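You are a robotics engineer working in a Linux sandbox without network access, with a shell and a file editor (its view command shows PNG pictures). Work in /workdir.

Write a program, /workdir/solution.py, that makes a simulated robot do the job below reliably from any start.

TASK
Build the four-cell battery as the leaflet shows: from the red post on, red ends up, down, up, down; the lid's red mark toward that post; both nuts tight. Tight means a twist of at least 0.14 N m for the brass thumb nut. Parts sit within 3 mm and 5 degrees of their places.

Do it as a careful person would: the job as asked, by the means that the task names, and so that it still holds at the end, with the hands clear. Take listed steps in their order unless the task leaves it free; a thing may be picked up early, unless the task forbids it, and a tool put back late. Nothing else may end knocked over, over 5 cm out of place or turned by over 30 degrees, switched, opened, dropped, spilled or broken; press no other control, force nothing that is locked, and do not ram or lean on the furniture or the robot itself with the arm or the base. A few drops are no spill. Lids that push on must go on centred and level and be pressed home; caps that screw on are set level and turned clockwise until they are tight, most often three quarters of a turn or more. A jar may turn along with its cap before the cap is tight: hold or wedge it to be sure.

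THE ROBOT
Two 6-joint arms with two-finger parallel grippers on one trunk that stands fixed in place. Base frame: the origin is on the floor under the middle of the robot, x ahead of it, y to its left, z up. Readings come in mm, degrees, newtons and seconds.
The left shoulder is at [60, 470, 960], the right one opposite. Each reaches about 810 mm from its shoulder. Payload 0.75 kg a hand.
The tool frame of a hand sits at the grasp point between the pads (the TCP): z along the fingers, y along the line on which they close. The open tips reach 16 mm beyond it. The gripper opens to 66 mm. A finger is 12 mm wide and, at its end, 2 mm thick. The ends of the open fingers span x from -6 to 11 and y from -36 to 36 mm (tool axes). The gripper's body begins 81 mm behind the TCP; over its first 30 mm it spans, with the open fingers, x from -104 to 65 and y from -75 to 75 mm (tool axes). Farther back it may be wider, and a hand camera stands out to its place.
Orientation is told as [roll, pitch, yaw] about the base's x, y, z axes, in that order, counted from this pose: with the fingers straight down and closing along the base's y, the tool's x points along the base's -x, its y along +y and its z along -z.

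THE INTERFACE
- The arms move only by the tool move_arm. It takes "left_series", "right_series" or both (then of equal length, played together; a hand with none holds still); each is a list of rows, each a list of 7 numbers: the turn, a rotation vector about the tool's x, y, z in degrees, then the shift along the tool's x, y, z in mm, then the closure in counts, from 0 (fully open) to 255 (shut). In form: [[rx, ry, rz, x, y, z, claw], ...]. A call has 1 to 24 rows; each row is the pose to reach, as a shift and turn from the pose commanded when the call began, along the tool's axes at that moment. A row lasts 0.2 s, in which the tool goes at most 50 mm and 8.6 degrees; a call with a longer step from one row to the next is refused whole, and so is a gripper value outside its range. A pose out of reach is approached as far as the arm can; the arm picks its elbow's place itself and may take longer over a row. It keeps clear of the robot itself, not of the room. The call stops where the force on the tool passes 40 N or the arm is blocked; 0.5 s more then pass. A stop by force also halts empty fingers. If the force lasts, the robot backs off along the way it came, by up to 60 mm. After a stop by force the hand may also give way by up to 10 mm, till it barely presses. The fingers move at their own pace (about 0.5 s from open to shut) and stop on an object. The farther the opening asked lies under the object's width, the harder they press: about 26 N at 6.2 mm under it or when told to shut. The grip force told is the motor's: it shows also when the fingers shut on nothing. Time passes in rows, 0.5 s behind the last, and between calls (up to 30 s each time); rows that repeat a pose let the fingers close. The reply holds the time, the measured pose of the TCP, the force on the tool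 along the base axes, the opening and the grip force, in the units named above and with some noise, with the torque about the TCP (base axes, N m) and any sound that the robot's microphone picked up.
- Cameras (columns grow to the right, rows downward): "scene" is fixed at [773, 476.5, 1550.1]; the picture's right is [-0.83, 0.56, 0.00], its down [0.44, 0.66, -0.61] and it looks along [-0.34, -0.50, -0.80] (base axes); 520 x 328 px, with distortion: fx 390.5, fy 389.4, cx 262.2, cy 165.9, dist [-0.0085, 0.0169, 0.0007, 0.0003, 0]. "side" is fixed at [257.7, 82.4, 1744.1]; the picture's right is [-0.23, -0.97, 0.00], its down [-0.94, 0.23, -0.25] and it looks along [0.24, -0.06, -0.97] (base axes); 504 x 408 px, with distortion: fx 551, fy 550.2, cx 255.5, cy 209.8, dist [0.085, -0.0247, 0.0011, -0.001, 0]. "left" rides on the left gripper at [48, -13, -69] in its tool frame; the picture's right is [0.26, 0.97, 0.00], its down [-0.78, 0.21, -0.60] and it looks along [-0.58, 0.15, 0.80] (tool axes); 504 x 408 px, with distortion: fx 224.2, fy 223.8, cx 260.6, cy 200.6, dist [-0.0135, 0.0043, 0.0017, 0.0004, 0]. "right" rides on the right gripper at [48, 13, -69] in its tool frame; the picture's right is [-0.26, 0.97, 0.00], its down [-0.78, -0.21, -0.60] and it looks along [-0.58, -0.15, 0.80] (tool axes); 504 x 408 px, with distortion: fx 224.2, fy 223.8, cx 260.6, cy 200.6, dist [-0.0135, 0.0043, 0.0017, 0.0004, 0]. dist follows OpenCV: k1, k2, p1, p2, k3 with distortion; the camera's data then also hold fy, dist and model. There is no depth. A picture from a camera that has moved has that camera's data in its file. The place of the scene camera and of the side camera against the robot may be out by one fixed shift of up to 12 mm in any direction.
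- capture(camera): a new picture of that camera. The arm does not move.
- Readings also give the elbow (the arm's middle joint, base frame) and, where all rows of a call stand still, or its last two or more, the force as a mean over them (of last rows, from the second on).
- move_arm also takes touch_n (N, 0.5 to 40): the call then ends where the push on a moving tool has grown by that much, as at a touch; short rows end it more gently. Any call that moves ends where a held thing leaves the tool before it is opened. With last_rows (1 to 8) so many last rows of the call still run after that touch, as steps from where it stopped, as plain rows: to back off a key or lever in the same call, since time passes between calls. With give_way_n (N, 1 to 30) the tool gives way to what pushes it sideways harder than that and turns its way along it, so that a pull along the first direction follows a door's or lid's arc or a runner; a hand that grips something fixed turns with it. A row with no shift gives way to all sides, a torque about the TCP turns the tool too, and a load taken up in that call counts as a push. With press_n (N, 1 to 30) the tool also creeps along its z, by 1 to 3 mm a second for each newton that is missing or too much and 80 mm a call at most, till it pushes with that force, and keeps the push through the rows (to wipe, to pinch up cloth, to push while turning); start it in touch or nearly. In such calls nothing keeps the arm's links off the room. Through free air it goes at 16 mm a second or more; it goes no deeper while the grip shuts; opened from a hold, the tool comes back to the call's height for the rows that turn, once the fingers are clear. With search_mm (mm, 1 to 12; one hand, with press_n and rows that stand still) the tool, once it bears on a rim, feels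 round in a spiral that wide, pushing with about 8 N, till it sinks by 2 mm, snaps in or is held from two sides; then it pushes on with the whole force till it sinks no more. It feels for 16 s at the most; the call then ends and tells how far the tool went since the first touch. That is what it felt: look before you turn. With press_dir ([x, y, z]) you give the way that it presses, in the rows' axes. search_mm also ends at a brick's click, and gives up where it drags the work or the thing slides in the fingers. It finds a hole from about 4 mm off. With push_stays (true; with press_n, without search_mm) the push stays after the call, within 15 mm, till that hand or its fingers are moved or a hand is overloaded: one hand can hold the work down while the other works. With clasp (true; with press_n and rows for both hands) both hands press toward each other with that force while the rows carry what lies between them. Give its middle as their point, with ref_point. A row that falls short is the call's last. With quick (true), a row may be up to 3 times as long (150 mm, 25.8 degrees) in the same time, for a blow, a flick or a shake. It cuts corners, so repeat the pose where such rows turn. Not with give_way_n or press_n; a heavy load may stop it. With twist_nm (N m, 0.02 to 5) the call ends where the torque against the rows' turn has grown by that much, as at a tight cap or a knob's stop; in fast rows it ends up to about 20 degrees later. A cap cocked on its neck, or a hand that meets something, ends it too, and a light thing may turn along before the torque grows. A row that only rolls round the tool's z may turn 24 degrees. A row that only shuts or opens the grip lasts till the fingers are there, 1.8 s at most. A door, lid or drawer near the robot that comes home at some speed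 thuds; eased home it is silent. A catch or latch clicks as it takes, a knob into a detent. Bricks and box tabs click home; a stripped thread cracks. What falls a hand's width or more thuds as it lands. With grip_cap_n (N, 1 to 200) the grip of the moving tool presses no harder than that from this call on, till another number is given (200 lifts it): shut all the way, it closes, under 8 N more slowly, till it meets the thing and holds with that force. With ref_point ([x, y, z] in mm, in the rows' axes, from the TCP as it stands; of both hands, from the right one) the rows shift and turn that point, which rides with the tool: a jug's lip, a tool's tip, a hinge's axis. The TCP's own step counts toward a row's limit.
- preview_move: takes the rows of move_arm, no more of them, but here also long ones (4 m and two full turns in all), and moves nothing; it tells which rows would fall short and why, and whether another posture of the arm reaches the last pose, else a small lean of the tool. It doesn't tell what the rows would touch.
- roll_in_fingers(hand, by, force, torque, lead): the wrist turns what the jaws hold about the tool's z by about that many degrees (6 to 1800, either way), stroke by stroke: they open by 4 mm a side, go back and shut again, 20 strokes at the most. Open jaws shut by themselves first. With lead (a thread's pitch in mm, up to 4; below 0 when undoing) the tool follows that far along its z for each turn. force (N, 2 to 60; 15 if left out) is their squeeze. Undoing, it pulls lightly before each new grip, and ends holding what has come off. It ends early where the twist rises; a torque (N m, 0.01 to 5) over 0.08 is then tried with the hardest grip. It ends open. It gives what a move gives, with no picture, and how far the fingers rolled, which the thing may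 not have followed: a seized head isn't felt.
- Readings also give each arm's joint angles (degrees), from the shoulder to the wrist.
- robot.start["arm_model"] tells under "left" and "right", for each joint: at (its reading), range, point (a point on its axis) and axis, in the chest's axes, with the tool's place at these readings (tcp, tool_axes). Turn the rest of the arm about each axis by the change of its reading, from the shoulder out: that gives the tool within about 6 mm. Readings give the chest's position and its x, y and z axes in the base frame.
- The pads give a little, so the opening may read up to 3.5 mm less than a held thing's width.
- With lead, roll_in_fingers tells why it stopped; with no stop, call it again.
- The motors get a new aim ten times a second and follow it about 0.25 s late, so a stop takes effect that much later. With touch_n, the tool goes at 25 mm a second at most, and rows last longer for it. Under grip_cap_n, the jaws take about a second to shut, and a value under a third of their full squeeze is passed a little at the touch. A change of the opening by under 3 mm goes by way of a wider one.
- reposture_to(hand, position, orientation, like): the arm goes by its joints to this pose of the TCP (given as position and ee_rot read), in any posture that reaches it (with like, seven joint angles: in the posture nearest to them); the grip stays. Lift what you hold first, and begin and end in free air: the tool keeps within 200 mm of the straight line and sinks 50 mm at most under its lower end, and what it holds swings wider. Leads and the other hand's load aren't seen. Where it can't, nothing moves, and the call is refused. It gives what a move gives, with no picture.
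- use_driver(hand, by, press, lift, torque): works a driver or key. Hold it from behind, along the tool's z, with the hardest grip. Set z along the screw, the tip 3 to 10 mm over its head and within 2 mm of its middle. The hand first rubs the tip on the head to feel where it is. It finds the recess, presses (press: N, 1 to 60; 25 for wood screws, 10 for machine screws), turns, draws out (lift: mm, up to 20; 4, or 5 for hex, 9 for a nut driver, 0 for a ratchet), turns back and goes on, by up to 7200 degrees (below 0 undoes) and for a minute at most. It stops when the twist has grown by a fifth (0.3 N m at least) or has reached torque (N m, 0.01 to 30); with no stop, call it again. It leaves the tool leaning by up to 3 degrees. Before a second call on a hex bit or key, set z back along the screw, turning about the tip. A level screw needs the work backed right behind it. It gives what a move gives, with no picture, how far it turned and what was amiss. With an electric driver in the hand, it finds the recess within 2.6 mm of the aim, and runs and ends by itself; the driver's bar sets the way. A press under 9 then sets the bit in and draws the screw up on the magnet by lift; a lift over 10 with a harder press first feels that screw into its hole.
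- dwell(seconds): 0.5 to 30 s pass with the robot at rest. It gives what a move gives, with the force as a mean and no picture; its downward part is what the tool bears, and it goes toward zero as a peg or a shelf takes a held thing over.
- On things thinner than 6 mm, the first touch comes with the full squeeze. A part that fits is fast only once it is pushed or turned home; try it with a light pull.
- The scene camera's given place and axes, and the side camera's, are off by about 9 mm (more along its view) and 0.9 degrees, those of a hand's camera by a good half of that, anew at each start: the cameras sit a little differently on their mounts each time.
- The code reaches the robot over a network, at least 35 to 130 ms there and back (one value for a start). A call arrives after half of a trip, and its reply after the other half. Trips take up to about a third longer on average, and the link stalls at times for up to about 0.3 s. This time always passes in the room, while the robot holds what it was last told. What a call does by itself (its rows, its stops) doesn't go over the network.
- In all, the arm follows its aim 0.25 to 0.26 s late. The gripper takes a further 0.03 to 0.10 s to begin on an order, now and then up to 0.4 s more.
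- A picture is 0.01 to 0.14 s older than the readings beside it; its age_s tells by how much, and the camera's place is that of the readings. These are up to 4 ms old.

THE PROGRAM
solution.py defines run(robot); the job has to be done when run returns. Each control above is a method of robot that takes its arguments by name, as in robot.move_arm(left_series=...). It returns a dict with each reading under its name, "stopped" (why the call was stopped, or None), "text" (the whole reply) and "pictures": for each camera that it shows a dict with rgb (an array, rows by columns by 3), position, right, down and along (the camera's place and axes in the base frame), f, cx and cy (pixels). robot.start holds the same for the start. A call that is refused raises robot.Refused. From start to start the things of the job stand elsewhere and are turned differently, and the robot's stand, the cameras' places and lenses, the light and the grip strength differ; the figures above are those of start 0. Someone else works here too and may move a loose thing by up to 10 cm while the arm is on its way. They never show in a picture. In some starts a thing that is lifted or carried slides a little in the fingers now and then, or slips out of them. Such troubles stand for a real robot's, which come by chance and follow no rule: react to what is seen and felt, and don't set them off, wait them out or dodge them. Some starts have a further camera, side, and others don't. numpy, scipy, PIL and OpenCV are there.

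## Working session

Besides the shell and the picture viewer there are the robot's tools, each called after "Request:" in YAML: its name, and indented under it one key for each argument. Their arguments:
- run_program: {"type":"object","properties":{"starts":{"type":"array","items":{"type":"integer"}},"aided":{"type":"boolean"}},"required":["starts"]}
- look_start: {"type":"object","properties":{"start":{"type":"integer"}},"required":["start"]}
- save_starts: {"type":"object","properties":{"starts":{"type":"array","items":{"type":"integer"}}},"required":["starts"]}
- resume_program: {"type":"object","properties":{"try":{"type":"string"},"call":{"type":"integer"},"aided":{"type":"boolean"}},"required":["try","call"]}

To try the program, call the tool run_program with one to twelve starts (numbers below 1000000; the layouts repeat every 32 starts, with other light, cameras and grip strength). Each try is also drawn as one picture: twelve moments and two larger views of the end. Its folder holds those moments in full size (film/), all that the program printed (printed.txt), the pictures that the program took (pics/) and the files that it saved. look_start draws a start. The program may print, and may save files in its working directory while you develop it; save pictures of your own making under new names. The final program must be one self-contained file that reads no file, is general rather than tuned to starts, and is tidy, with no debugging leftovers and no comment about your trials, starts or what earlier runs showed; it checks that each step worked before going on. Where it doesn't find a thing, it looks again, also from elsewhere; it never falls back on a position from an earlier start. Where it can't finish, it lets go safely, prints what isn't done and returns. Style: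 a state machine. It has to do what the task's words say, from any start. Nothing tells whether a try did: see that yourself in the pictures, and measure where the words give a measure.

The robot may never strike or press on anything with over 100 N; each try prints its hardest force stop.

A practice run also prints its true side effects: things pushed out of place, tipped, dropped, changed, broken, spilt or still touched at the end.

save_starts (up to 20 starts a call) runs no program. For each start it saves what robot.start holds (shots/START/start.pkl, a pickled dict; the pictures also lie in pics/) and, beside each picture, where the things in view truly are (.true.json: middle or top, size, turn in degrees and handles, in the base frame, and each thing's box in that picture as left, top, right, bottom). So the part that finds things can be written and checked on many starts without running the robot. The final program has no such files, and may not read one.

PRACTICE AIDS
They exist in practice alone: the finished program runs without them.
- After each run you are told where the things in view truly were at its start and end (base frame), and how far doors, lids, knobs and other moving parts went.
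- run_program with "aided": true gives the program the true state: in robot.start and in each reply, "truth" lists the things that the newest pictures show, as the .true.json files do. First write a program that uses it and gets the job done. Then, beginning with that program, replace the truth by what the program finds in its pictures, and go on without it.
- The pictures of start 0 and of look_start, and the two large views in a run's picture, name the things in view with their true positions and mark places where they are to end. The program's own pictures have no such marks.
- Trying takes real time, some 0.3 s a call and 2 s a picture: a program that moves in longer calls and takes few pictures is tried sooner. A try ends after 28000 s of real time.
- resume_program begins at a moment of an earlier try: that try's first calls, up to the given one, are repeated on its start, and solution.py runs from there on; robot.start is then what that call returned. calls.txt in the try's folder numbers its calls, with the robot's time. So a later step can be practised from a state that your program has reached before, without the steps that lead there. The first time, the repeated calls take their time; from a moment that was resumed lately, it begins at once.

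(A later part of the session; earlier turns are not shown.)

```bash
cd /workdir; cat src/e_arm.py src/d_parts.py
```

```text
# ----------------------------------------------------------------------------
# The arms. Their readings are off by joint offsets, and their cameras by a
# shift on the mount; both are learnt from the pictures, with the bench's place.
# ----------------------------------------------------------------------------
SIDES = ("left", "right")
SHOULDERS = dict(left=np.array([60.0, 470.0, 960.0]), right=np.array([60.0, -470.0, 960.0]))
UPPER_ARM, FOREARM, WRIST = np.array([59.55, 0.0, 300.0]), 300.0, 199.7
JOINT_LOW = np.array([-150.0, -80.0, 22.0, -165.0, 12.0, -168.0])
JOINT_HIGH = np.array([150.0, 68.3, 165.0, 165.0, 120.0, 168.0])
JOINT_EASE = np.array([20.0, 20.0, 20.0, 40.0, 15.0, 30.0])
JOINT_SPARE = np.array([10.0, 1.3, 4.0, 5.0, 5.0, 4.0])
JOINT_STIFFNESS = np.array([50.0, 250.0, 220.0, 10.0, 37.0, 10.0])
JOINT_LAG = np.array([[-0.17, -0.2, -0.35, -0.35, -0.45, -0.2], [0.17, 0.25, 0.5, 0.1, 0.0, 0.25]])
SHOULDER_LAG_AT_STRETCH = -1.6
JOINT_LAG_DOUBT = np.array([0.04, 0.2, 0.25, 0.15, 0.2, 0.15])
FULL_OPENING = 66.0
WORK_AREA = (520.0, 0.0, 760.0)
STAND_EDGE, STAND_MARGIN = np.array([[172.0], [834.0]]), 28.0
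HAND_BALLS = np.array([(0, 0, -200, 35), (0, 32, -69, 41), (0, -32, -69, 41), (-85, 0, -112, 29), (42, 0, -96, 24),
                       (0, 30, -9, 21), (0, -30, -9, 21)], float)


class Trouble(Exception):
    """A step did not work out."""


def forward(side, q):
    """The tool's pose in the base frame for joint angles, or for a stack of them."""
    q = np.moveaxis(np.asarray(q, float), -1, 0)
    upper = about(2, q[0]) @ about(1, q[1])
    fore = upper @ about(1, q[2])
    R = fore @ about(2, q[3]) @ about(1, q[4]) @ about(2, q[5])
    return pose(SHOULDERS[side] + upper @ UPPER_ARM + FOREARM * fore[..., 2] + WRIST * R[..., 2], R)


def inverse(side, T):
    """The joint angles for a pose, or a stack of them; the arm stretches toward what is too far."""
    R = T[..., :3, :3]
    x, y, z = np.moveaxis(T[..., :3, 3] - WRIST * R[..., 2] - SHOULDERS[side], -1, 0)
    upper, crank = norm(UPPER_ARM), np.arctan2(UPPER_ARM[0], UPPER_ARM[2])
    bend = np.arccos(np.clip((x * x + y * y + z * z - upper ** 2 - FOREARM ** 2) / (2 * upper * FOREARM), -1, 1))
    rise = np.arctan2(np.hypot(x, y), z) - np.arctan2(FOREARM * np.sin(bend), upper + FOREARM * np.cos(bend))
    q = np.degrees([np.arctan2(y, x), rise - crank, bend + crank])
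    M = about(1, -q[1] - q[2]) @ about(2, -q[0]) @ R
    wrist = [np.arctan2(M[..., 1, 2], M[..., 0, 2]), np.arccos(np.clip(M[..., 2, 2], -1, 1)),
             np.arctan2(M[..., 2, 1], -M[..., 2, 0])]
    return np.moveaxis(np.concatenate([q, np.degrees(wrist)]), 0, -1)


def stand_room(q):
    """How much nearer the hand may come to the plate that bears the arms."""
    T = forward(SIDES[0], q)[..., [0, 2], :]
    beyond = np.maximum(T[..., :3] @ HAND_BALLS[:, :3].T + T[..., 3:] - STAND_EDGE, 0)
    return (norm(beyond, axis=-2) - HAND_BALLS[:, 3]).min(-1) - STAND_MARGIN


def strain(q):
    """How awkward postures are: it grows toward the joints' limits, a straight elbow and the robot's stand."""
    room = np.minimum(q - JOINT_LOW, JOINT_HIGH - q) / JOINT_EASE
    cost = (np.maximum(1 - room, 0) ** 2).sum(-1) + 0.3 * (np.abs(q[..., [3, 5]]) / 180).sum(-1)
    cost += 1.8 * np.maximum(1 - (q[..., 2] - JOINT_LOW[2]) / 42, 0) ** 2
    within, stand = (room >= 0).all(-1), np.full(cost.shape, -1.0)
    stand[within] = stand_room(q[within])
    return np.where(stand > 0, cost + 2 * np.maximum(1 - stand / 32, 0) ** 2, np.inf)


class Calibration:
    """A Kalman filter of the bench's pose and of each arm's offsets, camera mount and play."""

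    BENCH = slice(0, 4)
    OFFSETS = dict(left=slice(4, 10), right=slice(22, 28))
    MOUNT = dict(left=slice(10, 16), right=slice(28, 34))
    PLAY = dict(left=slice(16, 22), right=slice(34, 40))

    def __init__(self):
        arm = (0.8, 1.0, 1.2, 2.5, 2.5, 2.5, 3.0, 3.0, 3.0, 0.35, 0.35, 0.35, 0.7, 0.7, 0.7, 0.25, 0.25, 0.25)
        self.prior = spread(20, 20, 10, 2, *arm, *arm)
        for side, mount in self.MOUNT.items():
            along = np.r_[6.5 * MOUNTS[side][:3, 2], 0, 0, 0]
            self.prior[mount, mount] += np.outer(along, along)
        self.state, self.covariance = np.r_[WORK_AREA, np.zeros(37)], self.prior.copy()

    def bench(self, state=None):
        x, y, z, yaw = (self.state if state is None else state)[self.BENCH]
        return pose((x, y, z), about(2, yaw))

    def tool(self, side, q, state=None):
        """The tool's true pose in the bench frame at these readings."""
        state = self.state if state is None else state
        play = state[self.PLAY[side]]
        return (inv(self.bench(state)) @ forward(side, q + state[self.OFFSETS[side]])
                @ pose(play[:3], rot(play[3:])))

    def mount(self, side, state=None):
        error = (self.state if state is None else state)[self.MOUNT[side]]
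        return motion(error, MOUNTS[side][:3, 3]) @ MOUNTS[side]

    def joints(self, side, T):
        """The readings at which the tool truly has this pose in the bench frame."""
        play = self.state[self.PLAY[side]]
        T = self.bench() @ T @ inv(pose(play[:3], rot(play[3:])))
        return inverse(side, T) - self.state[self.OFFSETS[side]]

    def camera(self, side, q, state=None):
        return self.tool(side, q, state) @ self.mount(side, state)

    def forget_play(self, side):
        play = self.PLAY[side]
        self.state[play] = self.covariance[play] = self.covariance[:, play] = 0
        self.covariance[play, play] = self.prior[play, play]

    def observe(self, view, camera, targets, others, pivot, least=0.4, guess=None):
        """Learn from a picture of targets in whose frame the camera has the pose camera(state), or about the guess."""
        view.T = camera(self.state)
        at = pose(pivot)
        H = np.array([difference(at, view.T @ inv(camera(self.state + step)) @ at)
                      for step in np.eye(len(self.state)) * 0.01]).T / 0.01
        expected = H @ self.covariance @ H.T + np.eye(6) * 1e-4
        fit = view.fit(targets, others, pivot, expected, None if guess is None else view.T @ inv(guess))
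        if fit.share > least and fit.count > 20:
            gain = self.covariance @ H.T @ inv(expected)
            self.state = self.state + gain @ difference(at, fit.move @ at)
            self.covariance = self.covariance - gain @ (expected - fit.covariance) @ gain.T
            view.T = camera(self.state)
        view.covariance = H @ self.covariance @ H.T
        return fit


class Arm:
    """One arm, moved in the bench frame.

    A joint trails its command by one lag when it turns down and by another when it turns up.
    The commands lead by these lags, which a Kalman filter follows through the free moves.
    """

    def __init__(self, robot, side, calibration, readings):
        self.robot, self.side, self.calibration, self.readings = robot, side, calibration, readings
        self.trim, self.trim_covariance = np.zeros((2, 6)), spread(*JOINT_LAG_DOUBT, *JOINT_LAG_DOUBT)
        self.aim, self.claw = self.q, 0

    @property
    def q(self):
        turned = Rotation.from_euler("xyz", self.readings[self.side + "_ee_rot"], degrees=True).as_matrix()
        return inverse(self.side, pose(self.readings[self.side + "_position"], turned @ DOWN))

    @property
    def opening(self):
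        return self.readings[self.side + "_opening"]

    @property
    def shut(self):
        return self.claw == 255

    @property
    def T(self):
        return self.tool(self.q)

    @property
    def outward(self):
        """The level direction from the shoulder to the hand."""
        return unit((self.T[:3, 3] - apply(inv(self.calibration.bench()), SHOULDERS[self.side])) * (1, 1, 0))

    def tool(self, q):
        return self.calibration.tool(self.side, q)

    def joints(self, T):
        return self.calibration.joints(self.side, T)

    def hand(self):
        return hand_body(self.side, round(2 * self.opening) / 2)

    def lags(self, q):
        stretch = norm((forward(self.side, q) @ (0, 0, -WRIST, 1))[:2] - SHOULDERS[self.side][:2]) / 590
        down, up = JOINT_LAG + self.trim
        down[1] += SHOULDER_LAG_AT_STRETCH * stretch ** 1.5
        overlap = np.maximum(down + 0.1 - up, 0) / 2
        return down - overlap, up + overlap

    def levers(self, point):
        """How each joint, for a degree, shifts and turns a point that rides with the tool."""
        q, T = self.q, self.T
        return np.array([difference(pose(point), self.tool(q + step) @ inv(T) @ pose(point))
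                         for step in np.eye(6) * 0.01]).T / 0.01

    def learn_lags(self, miss, share, travelled):
        drift = np.kron([[1.0, 0.8], [0.8, 1.0]], spread(*JOINT_LAG_DOUBT))
        self.trim_covariance += drift * min(0.01 + travelled / 40, 1.0)
        driven = (share == 0) | (share == 1)
        H = np.hstack([np.diag(share == 0), np.diag(share == 1)]).astype(float)[driven]
        spreading = inv(self.levers(self.T[:3, 3]))[driven]
        scatter = spreading @ spread(0.45, 0.45, 0.45, 0.12, 0.12, 0.12) @ spreading.T + 0.04 ** 2 * H @ H.T
        gain = self.trim_covariance @ H.T @ inv(H @ self.trim_covariance @ H.T + scatter)
        self.trim = np.clip(self.trim + (gain @ np.clip(miss, -1.2, 1.2)[driven]).reshape(2, 6), -1.5, 1.5)
        self.trim_covariance -= gain @ H @ self.trim_covariance

    def send(self, aims, **options):
        """Command these joint angles, one row each. Open fingers that brush past a thing are no reason to stop."""
        rows, last, start = [], self.aim, self.q
        for aim in np.clip(aims, JOINT_LOW - JOINT_SPARE, JOINT_HIGH + JOINT_SPARE):
            step = difference(forward(self.side, last), forward(self.side, aim))
            count = int(max(norm(step[:3]) / 46, norm(step[3:]) / 7.8)) + 1
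            rows += [last + (aim - last) * (k + 1) / count for k in range(count)]
            last = aim
        for first in range(0, len(rows), 24):
            batch = np.array(rows[first:first + 24])
            steps = inv(forward(self.side, self.aim)) @ forward(self.side, batch)
            series = [[*map(float, rotvec(T[:3, :3])), *map(float, T[:3, 3]), self.claw] for T in steps]
            reply = self.robot.move_arm(**{self.side + "_series": series}, **options)
            self.readings.update(reply)
            self.aim = batch[-1]
            hindrance = reply["stopped"] or next((name for name in reply if "out of reach" in name), None)
            if hindrance:
                self.take_up(start)
                if self.shut or "left the tool" not in hindrance:
                    raise Trouble(f"the {self.side} arm was stopped: {hindrance}")
                self.send(rows[first + norm(batch - self.aim, axis=1).argmin():], **options)
                return

    def take_up(self, start):
        """After a stop the command holds the arm where it is, with the lags of having drawn back a little."""
        self.trim -= self.trim.mean(0)
        self.trim_covariance += np.kron(np.ones((2, 2)), spread(*JOINT_LAG_DOUBT * 1.5))
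        down, up = self.lags(self.q)
        share = np.where(np.arange(6) == 1, 0.35, np.clip(0.5 + start - self.q, 0, 1))
        self.aim = self.q + down + share * (up - down)

    def give(self, point, force):
        """How far each joint's command must lead to push with this force at a point by the tool."""
        return np.degrees(np.degrees(force @ self.levers(point)[:3] / 1000) / JOINT_STIFFNESS)

    def follow(self, path, free=True, push=0.0, sinking=False, **options):
        """Run through joint angles, one a row.

        After a free move the shoulder is eased, lest it creep; in a sinking move it is never driven to lift.
        """
        start, q, opening = self.q, self.q, self.opening
        down, up = self.lags(q)
        share, aims = np.clip((self.aim - q - push - down) / (up - down), 0, 1), []
        for before, q in zip([start, *path], path):
            down, up = self.lags(q)
            share = np.clip(share + (q - before) / 0.04, 0, 1)
            share[1] = 1.0 if sinking else share[1]
            aims.append(q + down + share * (up - down) + push)
        eased = np.where(np.arange(6) == 1, q + (down + up) / 2, aims[-1])
        self.send(aims + ([aims[-1]] * 2 + [eased] if free else [aims[-1]]), **options)
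        if self.shut and abs(self.opening - opening) > 2.5:
            raise Trouble(f"what the {self.side} hand held has slipped")
        if free:
            self.learn_lags(q - self.q, share, np.abs(q - start).max())

    def line(self, T, pace):
        """Joint angles along the straight way to a pose, in steps of about pace."""
        start = self.T
        step = difference(start, T)
        count = int(max(norm(step[:3]), 3 * norm(step[3:])) / pace) + 1
        path = self.joints(np.array([blend(start, T, (k + 1) / count) for k in range(count)]))
        if (np.clip(path, JOINT_LOW - JOINT_SPARE, JOINT_HIGH + JOINT_SPARE) != path).any():
            raise Trouble(f"the {self.side} arm does not reach")
        return path

    def glide(self, T, pace=5.0, within=np.inf):
        """Go straight to a pose through free air, and correct until it is that close."""
        trim = self.trim.copy()
        for _ in range(5):
            self.follow(self.line(T, pace))
            miss = difference(self.T, T)
            if norm(miss * (1, 1, 0.5, 0.7, 0.7, 0.7)) < within:
                return
        if norm(miss * (1, 1, 0.5, 1, 1, 1)) > 4:
            self.trim = trim
            raise Trouble(f"the {self.side} arm is held up")

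    def open_to(self, opening, **options):
        claw = int(round(255 * (1 - np.clip(opening / FULL_OPENING, 0, 1))))
        if claw != self.claw or options:
            self.claw = claw
            self.send([self.aim] * 2, **options)


# ----------------------------------------------------------------------------
# The things of the job. The bench frame lies on the board under the middle of
# the holder, with y toward the red post.
# ----------------------------------------------------------------------------
POCKETS = (36.75, 12.25, -12.25, -36.75)
POSTS = (61.0, -61.0)
TABLE_TOP, HOLDER_TOP, PIN_TOP = -9.0, 16.8, 95.5
CELL_SEAT, SPACER_SEAT, LID_SEAT, NUT_SEAT = 40.0, 64.0, 68.2, 92.2
CELL_HOLES = [(0, y, 11.0, -50) for y in POCKETS]
POST_HOLES = [(0, y, 2.65, -50) for y in POSTS]

TABLE = Body([box("table", (-130, 500), (-700, 700), (-45, TABLE_TOP), edges=False)])
FRAME = Body(mirrored(lambda s: box("blue", (s * 16.6, s * 22.4), (-78.4, 78.4), (0, 7.3)),
                      lambda s: box("blue", (-16.6, 16.6), (s * 72.6, s * 78.4), (0, 7.3))))
BOARD = Body([box("cream", (-85, 65), (-290, 290), (TABLE_TOP, 0))] + FRAME.solids)
HOLDER = Body(
    [box("black", (-16, 16), (-72, 72), (0, HOLDER_TOP), bores=[(0, y, 11.0, 5) for y in POCKETS]),
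     rod("red", 5.7, (HOLDER_TOP, 59), y=POSTS[0]), rod("black", 5.7, (HOLDER_TOP, 59), y=POSTS[1])]
    + mirrored(lambda s: rod("steel", 2.3, (59, 88.8), y=s * POSTS[0]),
               lambda s: rod("steel", 1.55, (88.8, PIN_TOP), y=s * POSTS[0])))
CHOCKS = Body([box("blue", (x + a * 8.65, x + a * 12.15), (y + b * 21.2, y + b * 26.8), (0, 3.5))
               for x, y, a, b in itertools.product((-45, 15), (135, 240), (1, -1), (1, -1))])
LEAFLET = Body([Solid("paper", quad(72, 270, -186, 335, TABLE_TOP), quad(218, 230, -186, 335, 258), edges=False)])
TRANSMITTER = Body([box("black", (-70, 200), (325, 560), (TABLE_TOP, 80), edges=False)])
SCENERY = [TABLE, BOARD, CHOCKS, LEAFLET, TRANSMITTER]

PINCH = np.array([3.6, 0.0, 11.0])
MOUNTS = dict(left=pose([48, -13, -69], rot([-31.16, -23.98, 72.44])),
              right=pose([48, 13, -69], rot([-25.66, -33.37, 100.8])))


@functools.lru_cache(maxsize=None)
def hand_body(side, opening, hollow=5.3):
    """The gripper with its camera and wrist, in the tool frame. The fingers look hollowed toward their roots."""
    def section(sign, x0, x1, y0, y1, z):
        return quad(x0, x1, sign * (opening / 2 + y0), sign * (opening / 2 + y1), z)

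    tip, knuckle = (-1.3, 8.5, 0.1, 1.7, 16), (-20.5, 19.2, hollow, 25.7, -38)
    heel, root = (-26, 36, hollow, 32, -58), (-26, 30, hollow, 32, -81)
    camera = MOUNTS[side][1, 3]
    motor = [(-108, -25, -85), (-30, -25, -72), (-30, 25, -72), (-108, 25, -85)]
    return Body(mirrored(lambda s: Solid("finger", section(s, *knuckle), section(s, *tip)),
                         lambda s: Solid("finger", section(s, *heel), section(s, *knuckle), edges=False),
                         lambda s: Solid("finger", section(s, *root), section(s, *heel), edges=False))
                + [Solid("finger", quad(-108, -30, -25, 25, -150), motor, edges=False)]
                + [box("finger", *spans, edges=False) for spans in (
                    ((-30, 35), (-75, 75), (-111, -77)), ((38, 65), (camera - 13, camera + 13), (-92, -62)),
                    ((-36, 36), (-45, 45), (-235, -111)))])


@functools.lru_cache(maxsize=None)
def hand_cluster(side, opening):
    return Cluster([hand_body(side, opening, 0.1)])


class Kind:
    """A sort of part: its body, the ways to hold it, the turns that leave it the same and the tilts it lies at."""

    def __init__(self, name, solids, width, grips, turns, tilts):
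        self.name, self.body, self.width, self.turns = name, Body(solids), width, pose(R=turns)
        self.round, self.tilts, self.looks = len(turns) > 4, tilts, [self.body]
        self.cluster = Cluster([self.body])
        self.grips, self.flaws = [], []
        for (point, lean, depth, flaw), side in itertools.product(grips, (90, -90)):
            tool = about(0, -lean) @ about(2, side) @ DOWN
            self.grips.append(pose(point, tool) @ pose(-PINCH + depth * Z))
            self.flaws.append(flaw)
        self.grips, self.flaws = np.array(self.grips), np.array(self.flaws)


ALL_ROUND = about(2, np.arange(0, 360, 7.5))
BAR_LEANS, BAR_PLACES = range(-60, 61, 5), range(-50, 51, 10)
CELL = Kind("cell", [rod("teal", 10.2, (-35, 18)), rod("red", 10.2, (18, 35))], 21.0,
            [((0, 0, z), lean, depth, 0.6 - 0.15 * depth + 0.3 * (abs(z) > 24))
             for z in (-26, -20, -10, 0, 10, 20, 26) for lean in range(20, 161, 5) for depth in (0, 4)],
            ALL_ROUND, [90, 0, 180])
CELL.flaws += [1.5 * (abs(unit(apply(grip, (48, 0, -69)))[2]) > 0.93) for grip in CELL.grips]
SPACER = Kind("spacer", [box("white", (-16, 16), (-72, 72), (-4, 4), bores=CELL_HOLES + POST_HOLES)], 32.0,
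              [((0, y, z), lean, 0, abs(y) / 25 + 0.15 * z)
               for y in BAR_PLACES for lean in BAR_LEANS for z in (2, 3, 4)],
              about(2, [0, 180]), [0])
LID = Kind("lid", [box("grey", (-16, 16), (-72, 72), (6, 15), bores=POST_HOLES),
                   box("red", (-15.5, 15.5), (21.7, 47.2), (15, 15.2)),
                   box("black", (-7.7, 7.7), (-13, 13), (15, 19.7)),
                   box("orange", (-3.8, 3.8), (-8, 8), (19.7, 29.4))]
           + mirrored(lambda s: box("grey", (-16, 16), (s * 52.5, s * 72), (0, 6))), 32.0,
           [((0, y, z), lean, 0, abs(y) / 25 + 0.2 * (z - 8))
            for y in BAR_PLACES for lean in BAR_LEANS for z in (8, 10.5)],
           about(2, [0]), [0])
NUT = Kind("nut", [rod("brass", 10.8, (-5, 5), bores=[(0, 0, 2.5, -50)]), rod("brass", 5.0, (-9, -5))], 22.0,
           [((0, 0, z), lean, 0, 0.1 * abs(z)) for z in (-2.5, 0, 2.5) for lean in range(0, 181, 5)],
           ALL_ROUND, [0, 90, 180])
NUT.looks.append(Body(NUT.body.solids + [rod("gleam", 10.4, (-5.05, 5.05), bores=[(0, 0, 2.5, -50)], edges=False)]))


class Seat:
    """Where a part belongs on the holder, and the heights above that at which it can catch on its way down."""

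    def __init__(self, name, kind, T, catches, rest=0.0):
        self.name, self.kind, self.T, self.catches, self.rest = name, kind, T, catches, rest


SEATS = ([Seat(f"cell {k + 1}", CELL, pose((0, y, CELL_SEAT), about(0, 180 * (k % 2))), (11.8,))
          for k, y in enumerate(POCKETS)]
         + [Seat("spacer", SPACER, pose((0, 0, SPACER_SEAT)), (35.5, 28.8, 15.0)),
            Seat("lid", LID, pose((0, 0, LID_SEAT)), (27.3, 20.6))]
         + [Seat(f"nut on the {colour} post", NUT, pose((0, y, NUT_SEAT)), (12.3,), 4.7)
            for colour, y in zip(("red", "black"), POSTS)])
```

```bash
cd /workdir; cat src/g_work.py; cat dev/dump.py; cat dev/z0.py; ls runs/033_start28 runs/033_start28/film
```

```text
# ----------------------------------------------------------------------------
# The workplace: what is known of it, and the moves and looks that all steps use.
# ----------------------------------------------------------------------------
class Part:
    """A loose part: it lies at a pose, or an arm holds it with a grip."""

    def __init__(self, kind, T, merit=0.0):
        self.kind, self.lying, self.merit, self.arm, self.grip = kind, T, merit, None, None

    @property
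    def T(self):
        return self.arm.T @ inv(self.grip) if self.arm else self.lying

    @T.setter
    def T(self, T):
        self.lying = T
        if self.arm:
            self.grip = inv(T) @ self.arm.T

    @property
    def place(self):
        return self.T[:3, 3]

    @property
    def body(self):
        return self.kind.body.at(self.T)

    def pass_to(self, arm):
        T, self.arm = self.T, arm
        self.T = T

    def like(self, goal):
        """Of the poses that are as good as the goal, the nearest."""
        T = self.T
        if self.kind.round:
            return pose(goal[:3, 3], swing(T[:3, 2], goal[:3, 2]) @ T[:3, :3])
        return min(goal @ self.kind.turns, key=lambda like: norm(difference(like, T)))


class Workplace:
    def __init__(self, robot):
        self.robot, self.calibration, self.readings = robot, Calibration(), dict(robot.start)
        self.arms = [Arm(robot, side, self.calibration, self.readings) for side in SIDES]
        self.holder, self.parts, self.seated, self.attempts = HOLDER.at(np.eye(4)), [], {}, []

    def other(self, arm):
        return self.arms[arm is self.arms[0]]

    def shoulder(self, arm):
        return apply(inv(self.calibration.bench()), SHOULDERS[arm.side])

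    def nearest(self, place):
        return sorted(self.arms, key=lambda arm: norm(self.shoulder(arm) - place))

    def bodies(self, *without):
        """The scenery, the parts and the hands."""
        return ([body for body in SCENERY + [self.holder] if body not in without]
                + [part.body for part in self.parts if part not in without]
                + [arm.hand().at(arm.T) for arm in self.arms if arm not in without])

    def load(self, arm):
        return [part for part in self.parts if part.arm is arm]

    def router(self, arm):
        held = self.load(arm)
        load = [arm.hand()] + [part.kind.body.at(inv(part.grip)) for part in held]
        return Router(arm, load, self.bodies(arm, *held))

    def travel(self, arm, T, short=False):
        """Go to a pose by a free way, or stop short of it where the way gets tight."""
        way = self.router(arm).way(arm.q, np.clip(arm.joints(T), JOINT_LOW, JOINT_HIGH))
        if not way:
            raise Trouble(f"the {arm.side} arm has no free way")
        way = way[:-1] if short else way
        arm.follow(paced(arm, way, 40.0 if self.load(arm) else 55.0) or way[-1:])
        if np.abs(way[-1] - arm.q).max() > 4:
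            arm.take_up(arm.q)
            raise Trouble(f"the {arm.side} arm did not get where it should")

    def park(self, arm):
        outward = np.sign(SHOULDERS[arm.side][1])
        rest = inverse(arm.side, pose((330, 300 * outward, 1010), about(2, -30 * outward) @ DOWN))
        if np.abs(rest - arm.q).max() > 5:
            self.travel(arm, arm.tool(rest))

    def withdraw(self, arm):
        """Get the hand out of a tight place, straight back if it is empty and straight up if not."""
        if arm.shut and not self.load(arm):
            arm.open_to(arm.opening + 10)
        for _ in range(5):
            if not self.router(arm).free(arm.q):
                arm.follow(arm.line(raised(arm.T, 20) if self.load(arm) else raised(backed(arm.T, 20), 6), 4.0))

    def picture(self, camera):
        return View(self.robot.capture(camera=camera)["pictures"][camera])

    def seek_bench(self, view):
        """The pose at which the picture has the bench, if it shows it anywhere."""
        hands, best = [arm.hand().at(arm.T) for arm in self.arms], (0.45, None)
        for T in BENCH_PATTERN.sightings(view, ((-240, 240), (-340, 340)), hands, 3):
            T = raised(T, -10)
            fit = view.fit([HOLDER.at(T), BOARD.at(T)], [TABLE.at(T), LEAFLET.at(T)] + hands, T[:3, 3],
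                           spread(5, 5, 5, 1.8, 1.8, 2.5))
            if fit.share > best[0] and fit.count > 40:
                best = (fit.share, fit.move @ T)
        return best[1]

    def place_bench(self, camera):
        """Place the bench roughly by this camera as it is told; tells whether its picture shows the bench."""
        view, bench = self.picture(camera), self.calibration.bench()
        view.T = inv(bench) @ view.told
        T = self.seek_bench(view)
        if T is not None:
            self.calibration.state[Calibration.BENCH] = [*(bench @ T)[:3, 3], heading((bench @ T)[:3, 0])]
        return T is not None

    def look(self, arm, afresh=False):
        """A picture from this hand, with its camera placed by the holder and the board."""
        view, marks = self.picture(arm.side), [self.holder, BOARD, CHOCKS]
        camera = functools.partial(self.calibration.camera, arm.side, arm.q)
        self.calibration.forget_play(arm.side)
        view.T = camera()
        found = self.seek_bench(view) if afresh else None
        fit = self.calibration.observe(view, camera, marks, self.bodies(*marks), arm.T[:3, 3],
                                       guess=None if found is None else inv(found) @ view.T)
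        view.share, view.hands = fit.share, [arm.hand().at(arm.T) for arm in self.arms]
        return view

    def learn_mount(self, arm, views):
        """Place the camera on its hand by the finger tips, where the pictures agree on it; tells whether they do."""
        backdrop = [Body([box("table", (-900, 900), (-900, 900), (100, 110))])]
        shots = [(copy.copy(view), [view.hands[self.arms.index(arm)].at(np.eye(4))]) for view in views]
        mount, options = functools.partial(self.calibration.mount, arm.side), []

        def tried(view, fingers, T, doubt):
            view.T, place = T, Calibration.MOUNT[arm.side]
            fit = view.fit(fingers, backdrop, PINCH, doubt * self.calibration.prior[place, place])
            return fit.share, inv(fit.move) @ T

        for shot in shots:
            T = tried(*shot, mount(), 1.0)[1]
            options.append((np.mean([tried(*other, T, 0.01)[0] ** 0.5 for other in shots]) ** 2, T))
        share, T = max(options, key=lambda option: option[0])
        for view, fingers in shots if share > 0.35 else []:
            self.calibration.observe(view, mount, fingers, backdrop, PINCH, least=0.25, guess=T)
        return share > 0.35

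    def loose(self, kind=None):
        return [part for part in self.parts
                if kind in (None, part.kind) and not part.arm and part not in self.seated.values()]

    def note(self, view):
        """Bring the loose parts up to date: drop those that the picture refutes, and add those that it shows."""
        finds = self.loose()
        self.parts = [part for part in self.parts if part not in finds]
        fixed = self.bodies(*self.arms)
        for part in list(finds):
            others = fixed + [other.body for other in finds if other is not part]
            merit = appraise(part.kind, part.T, [view], others, spread(4, 4, 3, 4, 4, 4))[0]
            if merit is not None and merit < LEAST_MERIT[part.kind] - 0.45 and norm(part.place - view.eye) < 330:
                finds.remove(part)
        hiders = [body for body in fixed if body not in (TABLE, BOARD, CHOCKS)] + view.hands
        for kind in {seat.kind for seat in SEATS if seat not in self.seated}:
            for T in PATTERNS[kind].sightings(view, PARTS_AREA, hiders, 8 if kind.round else 5):
                T = settled(kind, T[:3, :3], T[:3, 3], view.eye)
                merit, T = appraise(kind, T, [view], fixed, lying_doubt(T[:3, 3], view.eye, 6))
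                if merit is not None and merit > LEAST_MERIT[kind]:
                    finds.append(Part(kind, levelled(kind, T, view.eye), merit + 40 / norm(T[:3, 3] - view.eye)))
        for part in sorted(finds, key=lambda part: (part.kind is NUT, -part.merit)):
            if not any(overlap(part.body, body) for body in [FRAME] + [other.body for other in self.loose()]):
                self.parts.append(part)

    def successor(self, part):
        """The loose part that has taken this one's place in the list, or else this one, put back."""
        for other in self.loose(part.kind):
            if overlap(part.body, other.body):
                return other
        self.parts.append(part)
        return part

    def examine(self, part, views, seat):
        """Settle how a loose part lies, on the ground or over its seat; tells whether the pictures show it."""
        kind, others, best = part.kind, self.bodies(part, *self.arms), (LEAST_MERIT[part.kind] - 0.15, None)
        guesses = [(part.T, 5, 0.0)]
        if overlap(part.body, FRAME):
            guesses += [(part.like(self.holder.T @ raised(seat.T, h)), 3, 0.0) for h in (0, seat.rest, *seat.catches)]
        elif kind is NUT:
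            guesses = nut_guesses(part.place, views[0].eye, others)
        for T, tilt, handicap in guesses:
            merit, T = appraise(kind, T, views, others, lying_doubt(T[:3, 3], views[0].eye, tilt))
            if merit is not None and merit - handicap > best[0]:
                best = (merit - handicap, levelled(kind, T, views[-1].eye))
        if best[1] is not None:
            part.T = best[1]
        return best[1] is not None

    def refind(self, part):
        """Find a part that may have slid or swung in the fingers."""
        arm, view, others = part.arm, self.look(part.arm), self.bodies(part)
        pinch, closing, best = apply(arm.T, PINCH), arm.T[:3, 1], (12, part.T)
        for slid, swung in itertools.product((0, 9, 18), (0, 12, -12, 25, -25, 45, -45)):
            T = turn(swung * closing, pinch) @ raised(part.T, -slid)
            fit = fitted(part.kind, T, view, others, spread(4, 4, 4, 5, 5, 5))[0]
            if fit.share > 0.35 and fit.count * fit.share > best[0]:
                best = (fit.count * fit.share, fit.move @ T)
        part.T = best[1]

    def refit(self, part, view, covariance, least=0.35):
        """Correct the part's pose from a picture; gives the fit if the picture bears it out."""
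        fit = fitted(part.kind, part.T, view, self.bodies(part), covariance)[0]
        if fit.share > least:
            part.T = fit.move @ part.T
            return fit
        return None

    def refit_holder(self, view):
        """The holder has some play in its frame, and takes along what is seated on it."""
        play = spread(0.5, 0.5, 0.01, 0.01, 0.01, 0.25)
        pack = [self.holder] + [part.body for part in self.seated.values()]
        fit = view.fit(pack, self.bodies(self.holder, *self.seated.values()), np.zeros(3), play, np.eye(4))
        if fit.share > 0.4:
            for thing in [self.holder, *self.seated.values()]:
                thing.T = fit.move @ thing.T

    def measure(self, part, arms):
        """Find the part against the holder in pictures from these hands; tells whether they show it."""
        covariance, seen = spread(2, 2, 2, 3, 3, 3), False
        for arm in arms:
            view = self.look(arm)
            self.refit_holder(view)
            fit = self.refit(part, view, covariance)
            if fit:
                covariance, seen = fit.covariance + view.covariance + spread(*[0.15] * 6), True
        return seen

    def check_grip(self, part):
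        """See how a held part sits in the fingers now."""
        if not self.measure(part, [part.arm]):
            self.refind(part)

    def watch(self, arm, points, distance, elevation, aside=0.0, later=(), margin=24.0):
        """Bring the hand's camera to where it sees these points; tells whether there is such a place.

        The wish is to look from the shoulder's direction, turned aside by so many degrees.
        """
        azimuth = heading(self.shoulder(arm) - points.mean(0)) + aside
        bodies, hand = self.bodies(arm) + list(later), arm.hand()
        obstacles, cluster, lens = Cluster(bodies), Cluster([hand]), View(self.robot.start["pictures"][arm.side])
        router, options = self.router(arm), []
        for cost, tool in vantages(arm, points.mean(0), distance, elevation, azimuth):
            if cost >= (options[-1][0] if len(options) == 5 else 20.0):
                break
            if cluster.clearance(tool, obstacles, margin) >= margin:
                lens.T = tool @ self.calibration.mount(arm.side)
                uv = lens.project(points)
                depth = lens.trace([hand.at(tool)] + bodies, uv)[0]
                seen = (lens.within(uv, 12) & (depth > norm(points - lens.eye, axis=1) - 8)).mean()
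                if seen > 0.3:
                    options = sorted(options + [(cost + 12 * (1 - seen), tool)], key=lambda option: option[0])[:5]
        for _, tool in options:
            if router.way(arm.q, arm.joints(tool)):
                self.travel(arm, tool)
                return True
        return False


from lib import *
L=pickle.load(open(sorted(glob.glob(f'runs/{sys.argv[1]}') or glob.glob(f'runs/{sys.argv[1]}*'))[0]+'/log.pkl','rb'))
for n in range(int(sys.argv[2]),min(len(L),int(sys.argv[3]))):
    name,kw,r=L[n]
    if name!='move_arm': print(n,name,kw);continue
    h='left' if 'left_series' in kw else 'right';rows=np.array(kw[h+'_series'])
    print(n,h[0],len(rows),'t',r['time'],'last',rows[-1].round(1).tolist(),'P',r[h+'_position'],'F',r[h+'_force'],'op',r[h+'_opening'],r[h+'_gripper_force'],r['stopped'] or '')
import io as _io
TRACE=[];CPS={}
def f1(v): return '['+' '.join(f'{x:.1f}' for x in v)+']'
def f0(v): return '['+' '.join(f'{x:.0f}' for x in v)+']'
def desc(p): return f'{p.kind.name[0]}{f0(p.place)}t{angle(p.T[:3,2],Z):.0f}y{heading(p.T[:3,2] if p.kind.round else p.T[:3,0]):.0f}m{p.merit:.2f}'
def _globs(robot):
    G={'robot':robot}
    for k in (CELL,SPACER,LID,NUT): G[k.name]=k
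    for s in SEATS: G['seat '+s.name]=s
    for n in 'TABLE BOARD CHOCKS LEAFLET TRANSMITTER FRAME'.split(): G[n]=globals()[n]
    for n in 'Job Workplace Arm Calibration Part Body Solid Course Site Cluster'.split(): G[n]=globals()[n]
    return G
def freeze(job):
    G={id(v):k for k,v in _globs(job.work.robot).items()}
    class P(_pickle.Pickler):
        def persistent_id(s,o): return G.get(id(o))
    r=job.work.readings;pics=r.pop('pictures',None);tr=r.pop('truth',None);course=job.course;job.course=None
    lens={k:{a:b for a,b in p.items() if a!='rgb'} for k,p in job.work.robot.start['pictures'].items()}
    f=_io.BytesIO();P(f).dump((job,lens,CHANCE.bit_generator.state));job.course=course
    return f.getvalue()
def thaw(robot,data):
    G=_globs(robot)
    class U(_pickle.Unpickler):
        def persistent_load(s,k): return G[k]
    job,lens,CHANCE.bit_generator.state=U(_io.BytesIO(data)).load()
    robot.start['pictures']={k:dict(p,rgb=np.zeros((408,504,3),np.uint8)) for k,p in lens.items()}
    return job
def ncall(robot): return getattr(robot,'n',None) or len(robot.log)-1
def spy():
    g=globals()
    def state(name):
        old=getattr(Job,name)
        def new(self):
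            R=self.work.robot
            print(f'\n#{name} c{ncall(R)} t{self.work.readings["time"]:.0f}',self.seat.name if self.seat and name in('inspect',) else '',end=' ')
            if name in('inspect','screw_down','review','survey'):
                try: CPS[ncall(R)]=(name,freeze(self))
                except Exception as e: print('nofreeze',repr(e)[:80],end=' ')
            t=_time.process_time()
            try: return old(self)
            except Trouble:
                print(f'\n!!c{ncall(R)}',end=' ');raise
            finally:
                if _time.process_time()-t>25: print(f'(cpu {_time.process_time()-t:.0f})',end=' ')
                if name=='survey': print(*[desc(p) for p in self.work.loose()],end=' ')
                if name=='inspect' and self.part: print('->',desc(self.part),end=' ')
                if name=='book': print('holder',f1(difference(np.eye(4),self.work.holder.T)[[0,1,5]]),end='')
        new.__name__=name;setattr(Job,name,new)
    for n in 'find_bench calibrate survey inspect take carry regrasp set_in book screw_down review recover give_up clear report'.split(): state(n)
    fo=Arm.follow;l0=lower;r0=Workplace.refit;k0=Workplace.look;s0=Job.sitting;t0=Stroke.turn;p0=pick;w0=Workplace.watch;i0=Stroke.__init__
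    def follow(self,path,free=True,push=0.,**o):
        fo(self,path,free,push,**o)
        if TRACE:
            part,goal=TRACE;d=difference(goal,part.T);want=self.tool(path[-1])@inv(part.grip)
            print('','RUB' if np.any(push) else f'{want[2,3]-goal[2,3]:.0f}',f1(d[:3]),end='')
    def refit(self,part,view,cov,least=.35):
        T=part.T;fit=r0(self,part,view,cov,least);d=difference(T,part.T)
        print(f'f{fit.share:.2f}/{norm(d[:3]):.1f}mm{norm(d[3:]):.0f}d' if fit else 'fNO',end=' ');return fit
    def look(self,arm,afresh=False):
        v=k0(self,arm,afresh);print(f'{arm.side[0].upper()}{ncall(self.robot)}:{v.share:.2f}',end=' ');return v
    def lower_(part,goal,end):
        TRACE[:]=[part,goal];print('\n  LOWER',f1(difference(goal,part.T)),lean(part.arm.T),part.arm.side,f'q{part.arm.q[2]:.0f}',end='')
        try: return l0(part,goal,end)
        finally: TRACE[:]=[];print('\n  ',end='')
    def sitting(self,part,seat):
        r=s0(self,part,seat)
        if r or overlap(part.body,FRAME): print('sit' if r else 'NOSIT',f1(self.miss(part,seat)),end=' ')
        return r
    def turn_(self,deg,step,**o):
        r=t0(self,deg,step,**o);print(f'{r[0]:.0f}'+('S' if r[1] else ''),end=' ');return r
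    def pick_(work,arm,part,tool):
        print('pick',arm.side,lean(tool),f'q{arm.joints(tool)[2]:.0f}',end=' ');p0(work,arm,part,tool)
    def watch(self,*a,**k):
        r=w0(self,*a,**k)
        if not r: print('NOWATCH',end=' ')
        return r
    def sinit(self,*a):
        i0(self,*a);print(f'stroke {self.arm.side} {self.high-self.low} {angle(-self.grip[:3,2],Z):.0f}',end=' ')
    Arm.follow=follow;Workplace.refit=refit;Workplace.look=look;g['lower']=lower_;Job.sitting=sitting;Stroke.turn=turn_;g['pick']=pick_;Workplace.watch=watch;Stroke.__init__=sinit
def main(robot):
    spy()
    try:
        if 'CP' in globals():
            job=thaw(robot,CP[1]);first=getattr(job,CP[0]);fb=Job.find_bench
            def once(self): Job.find_bench=fb;return first
            Job.find_bench=once;job.run()
        else: job=Job(robot);job.run()
    finally:
        if not hasattr(robot,'n'): _pickle.dump(CPS,open('cps.pkl','wb'))
runs/033_start28:
calls.txt
cps.pkl
film
film.png
log.pkl
out.txt
pics
printed.txt
solution.py

runs/033_start28/film:
00_0s.png
01_51s.png
02_103s.png
03_216s.png
04_318s.png
05_509s.png
06_730s.png
07_1063s.png
08_1248s.png
09_1546s.png
10_1813s.png
11_2174s.png
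```

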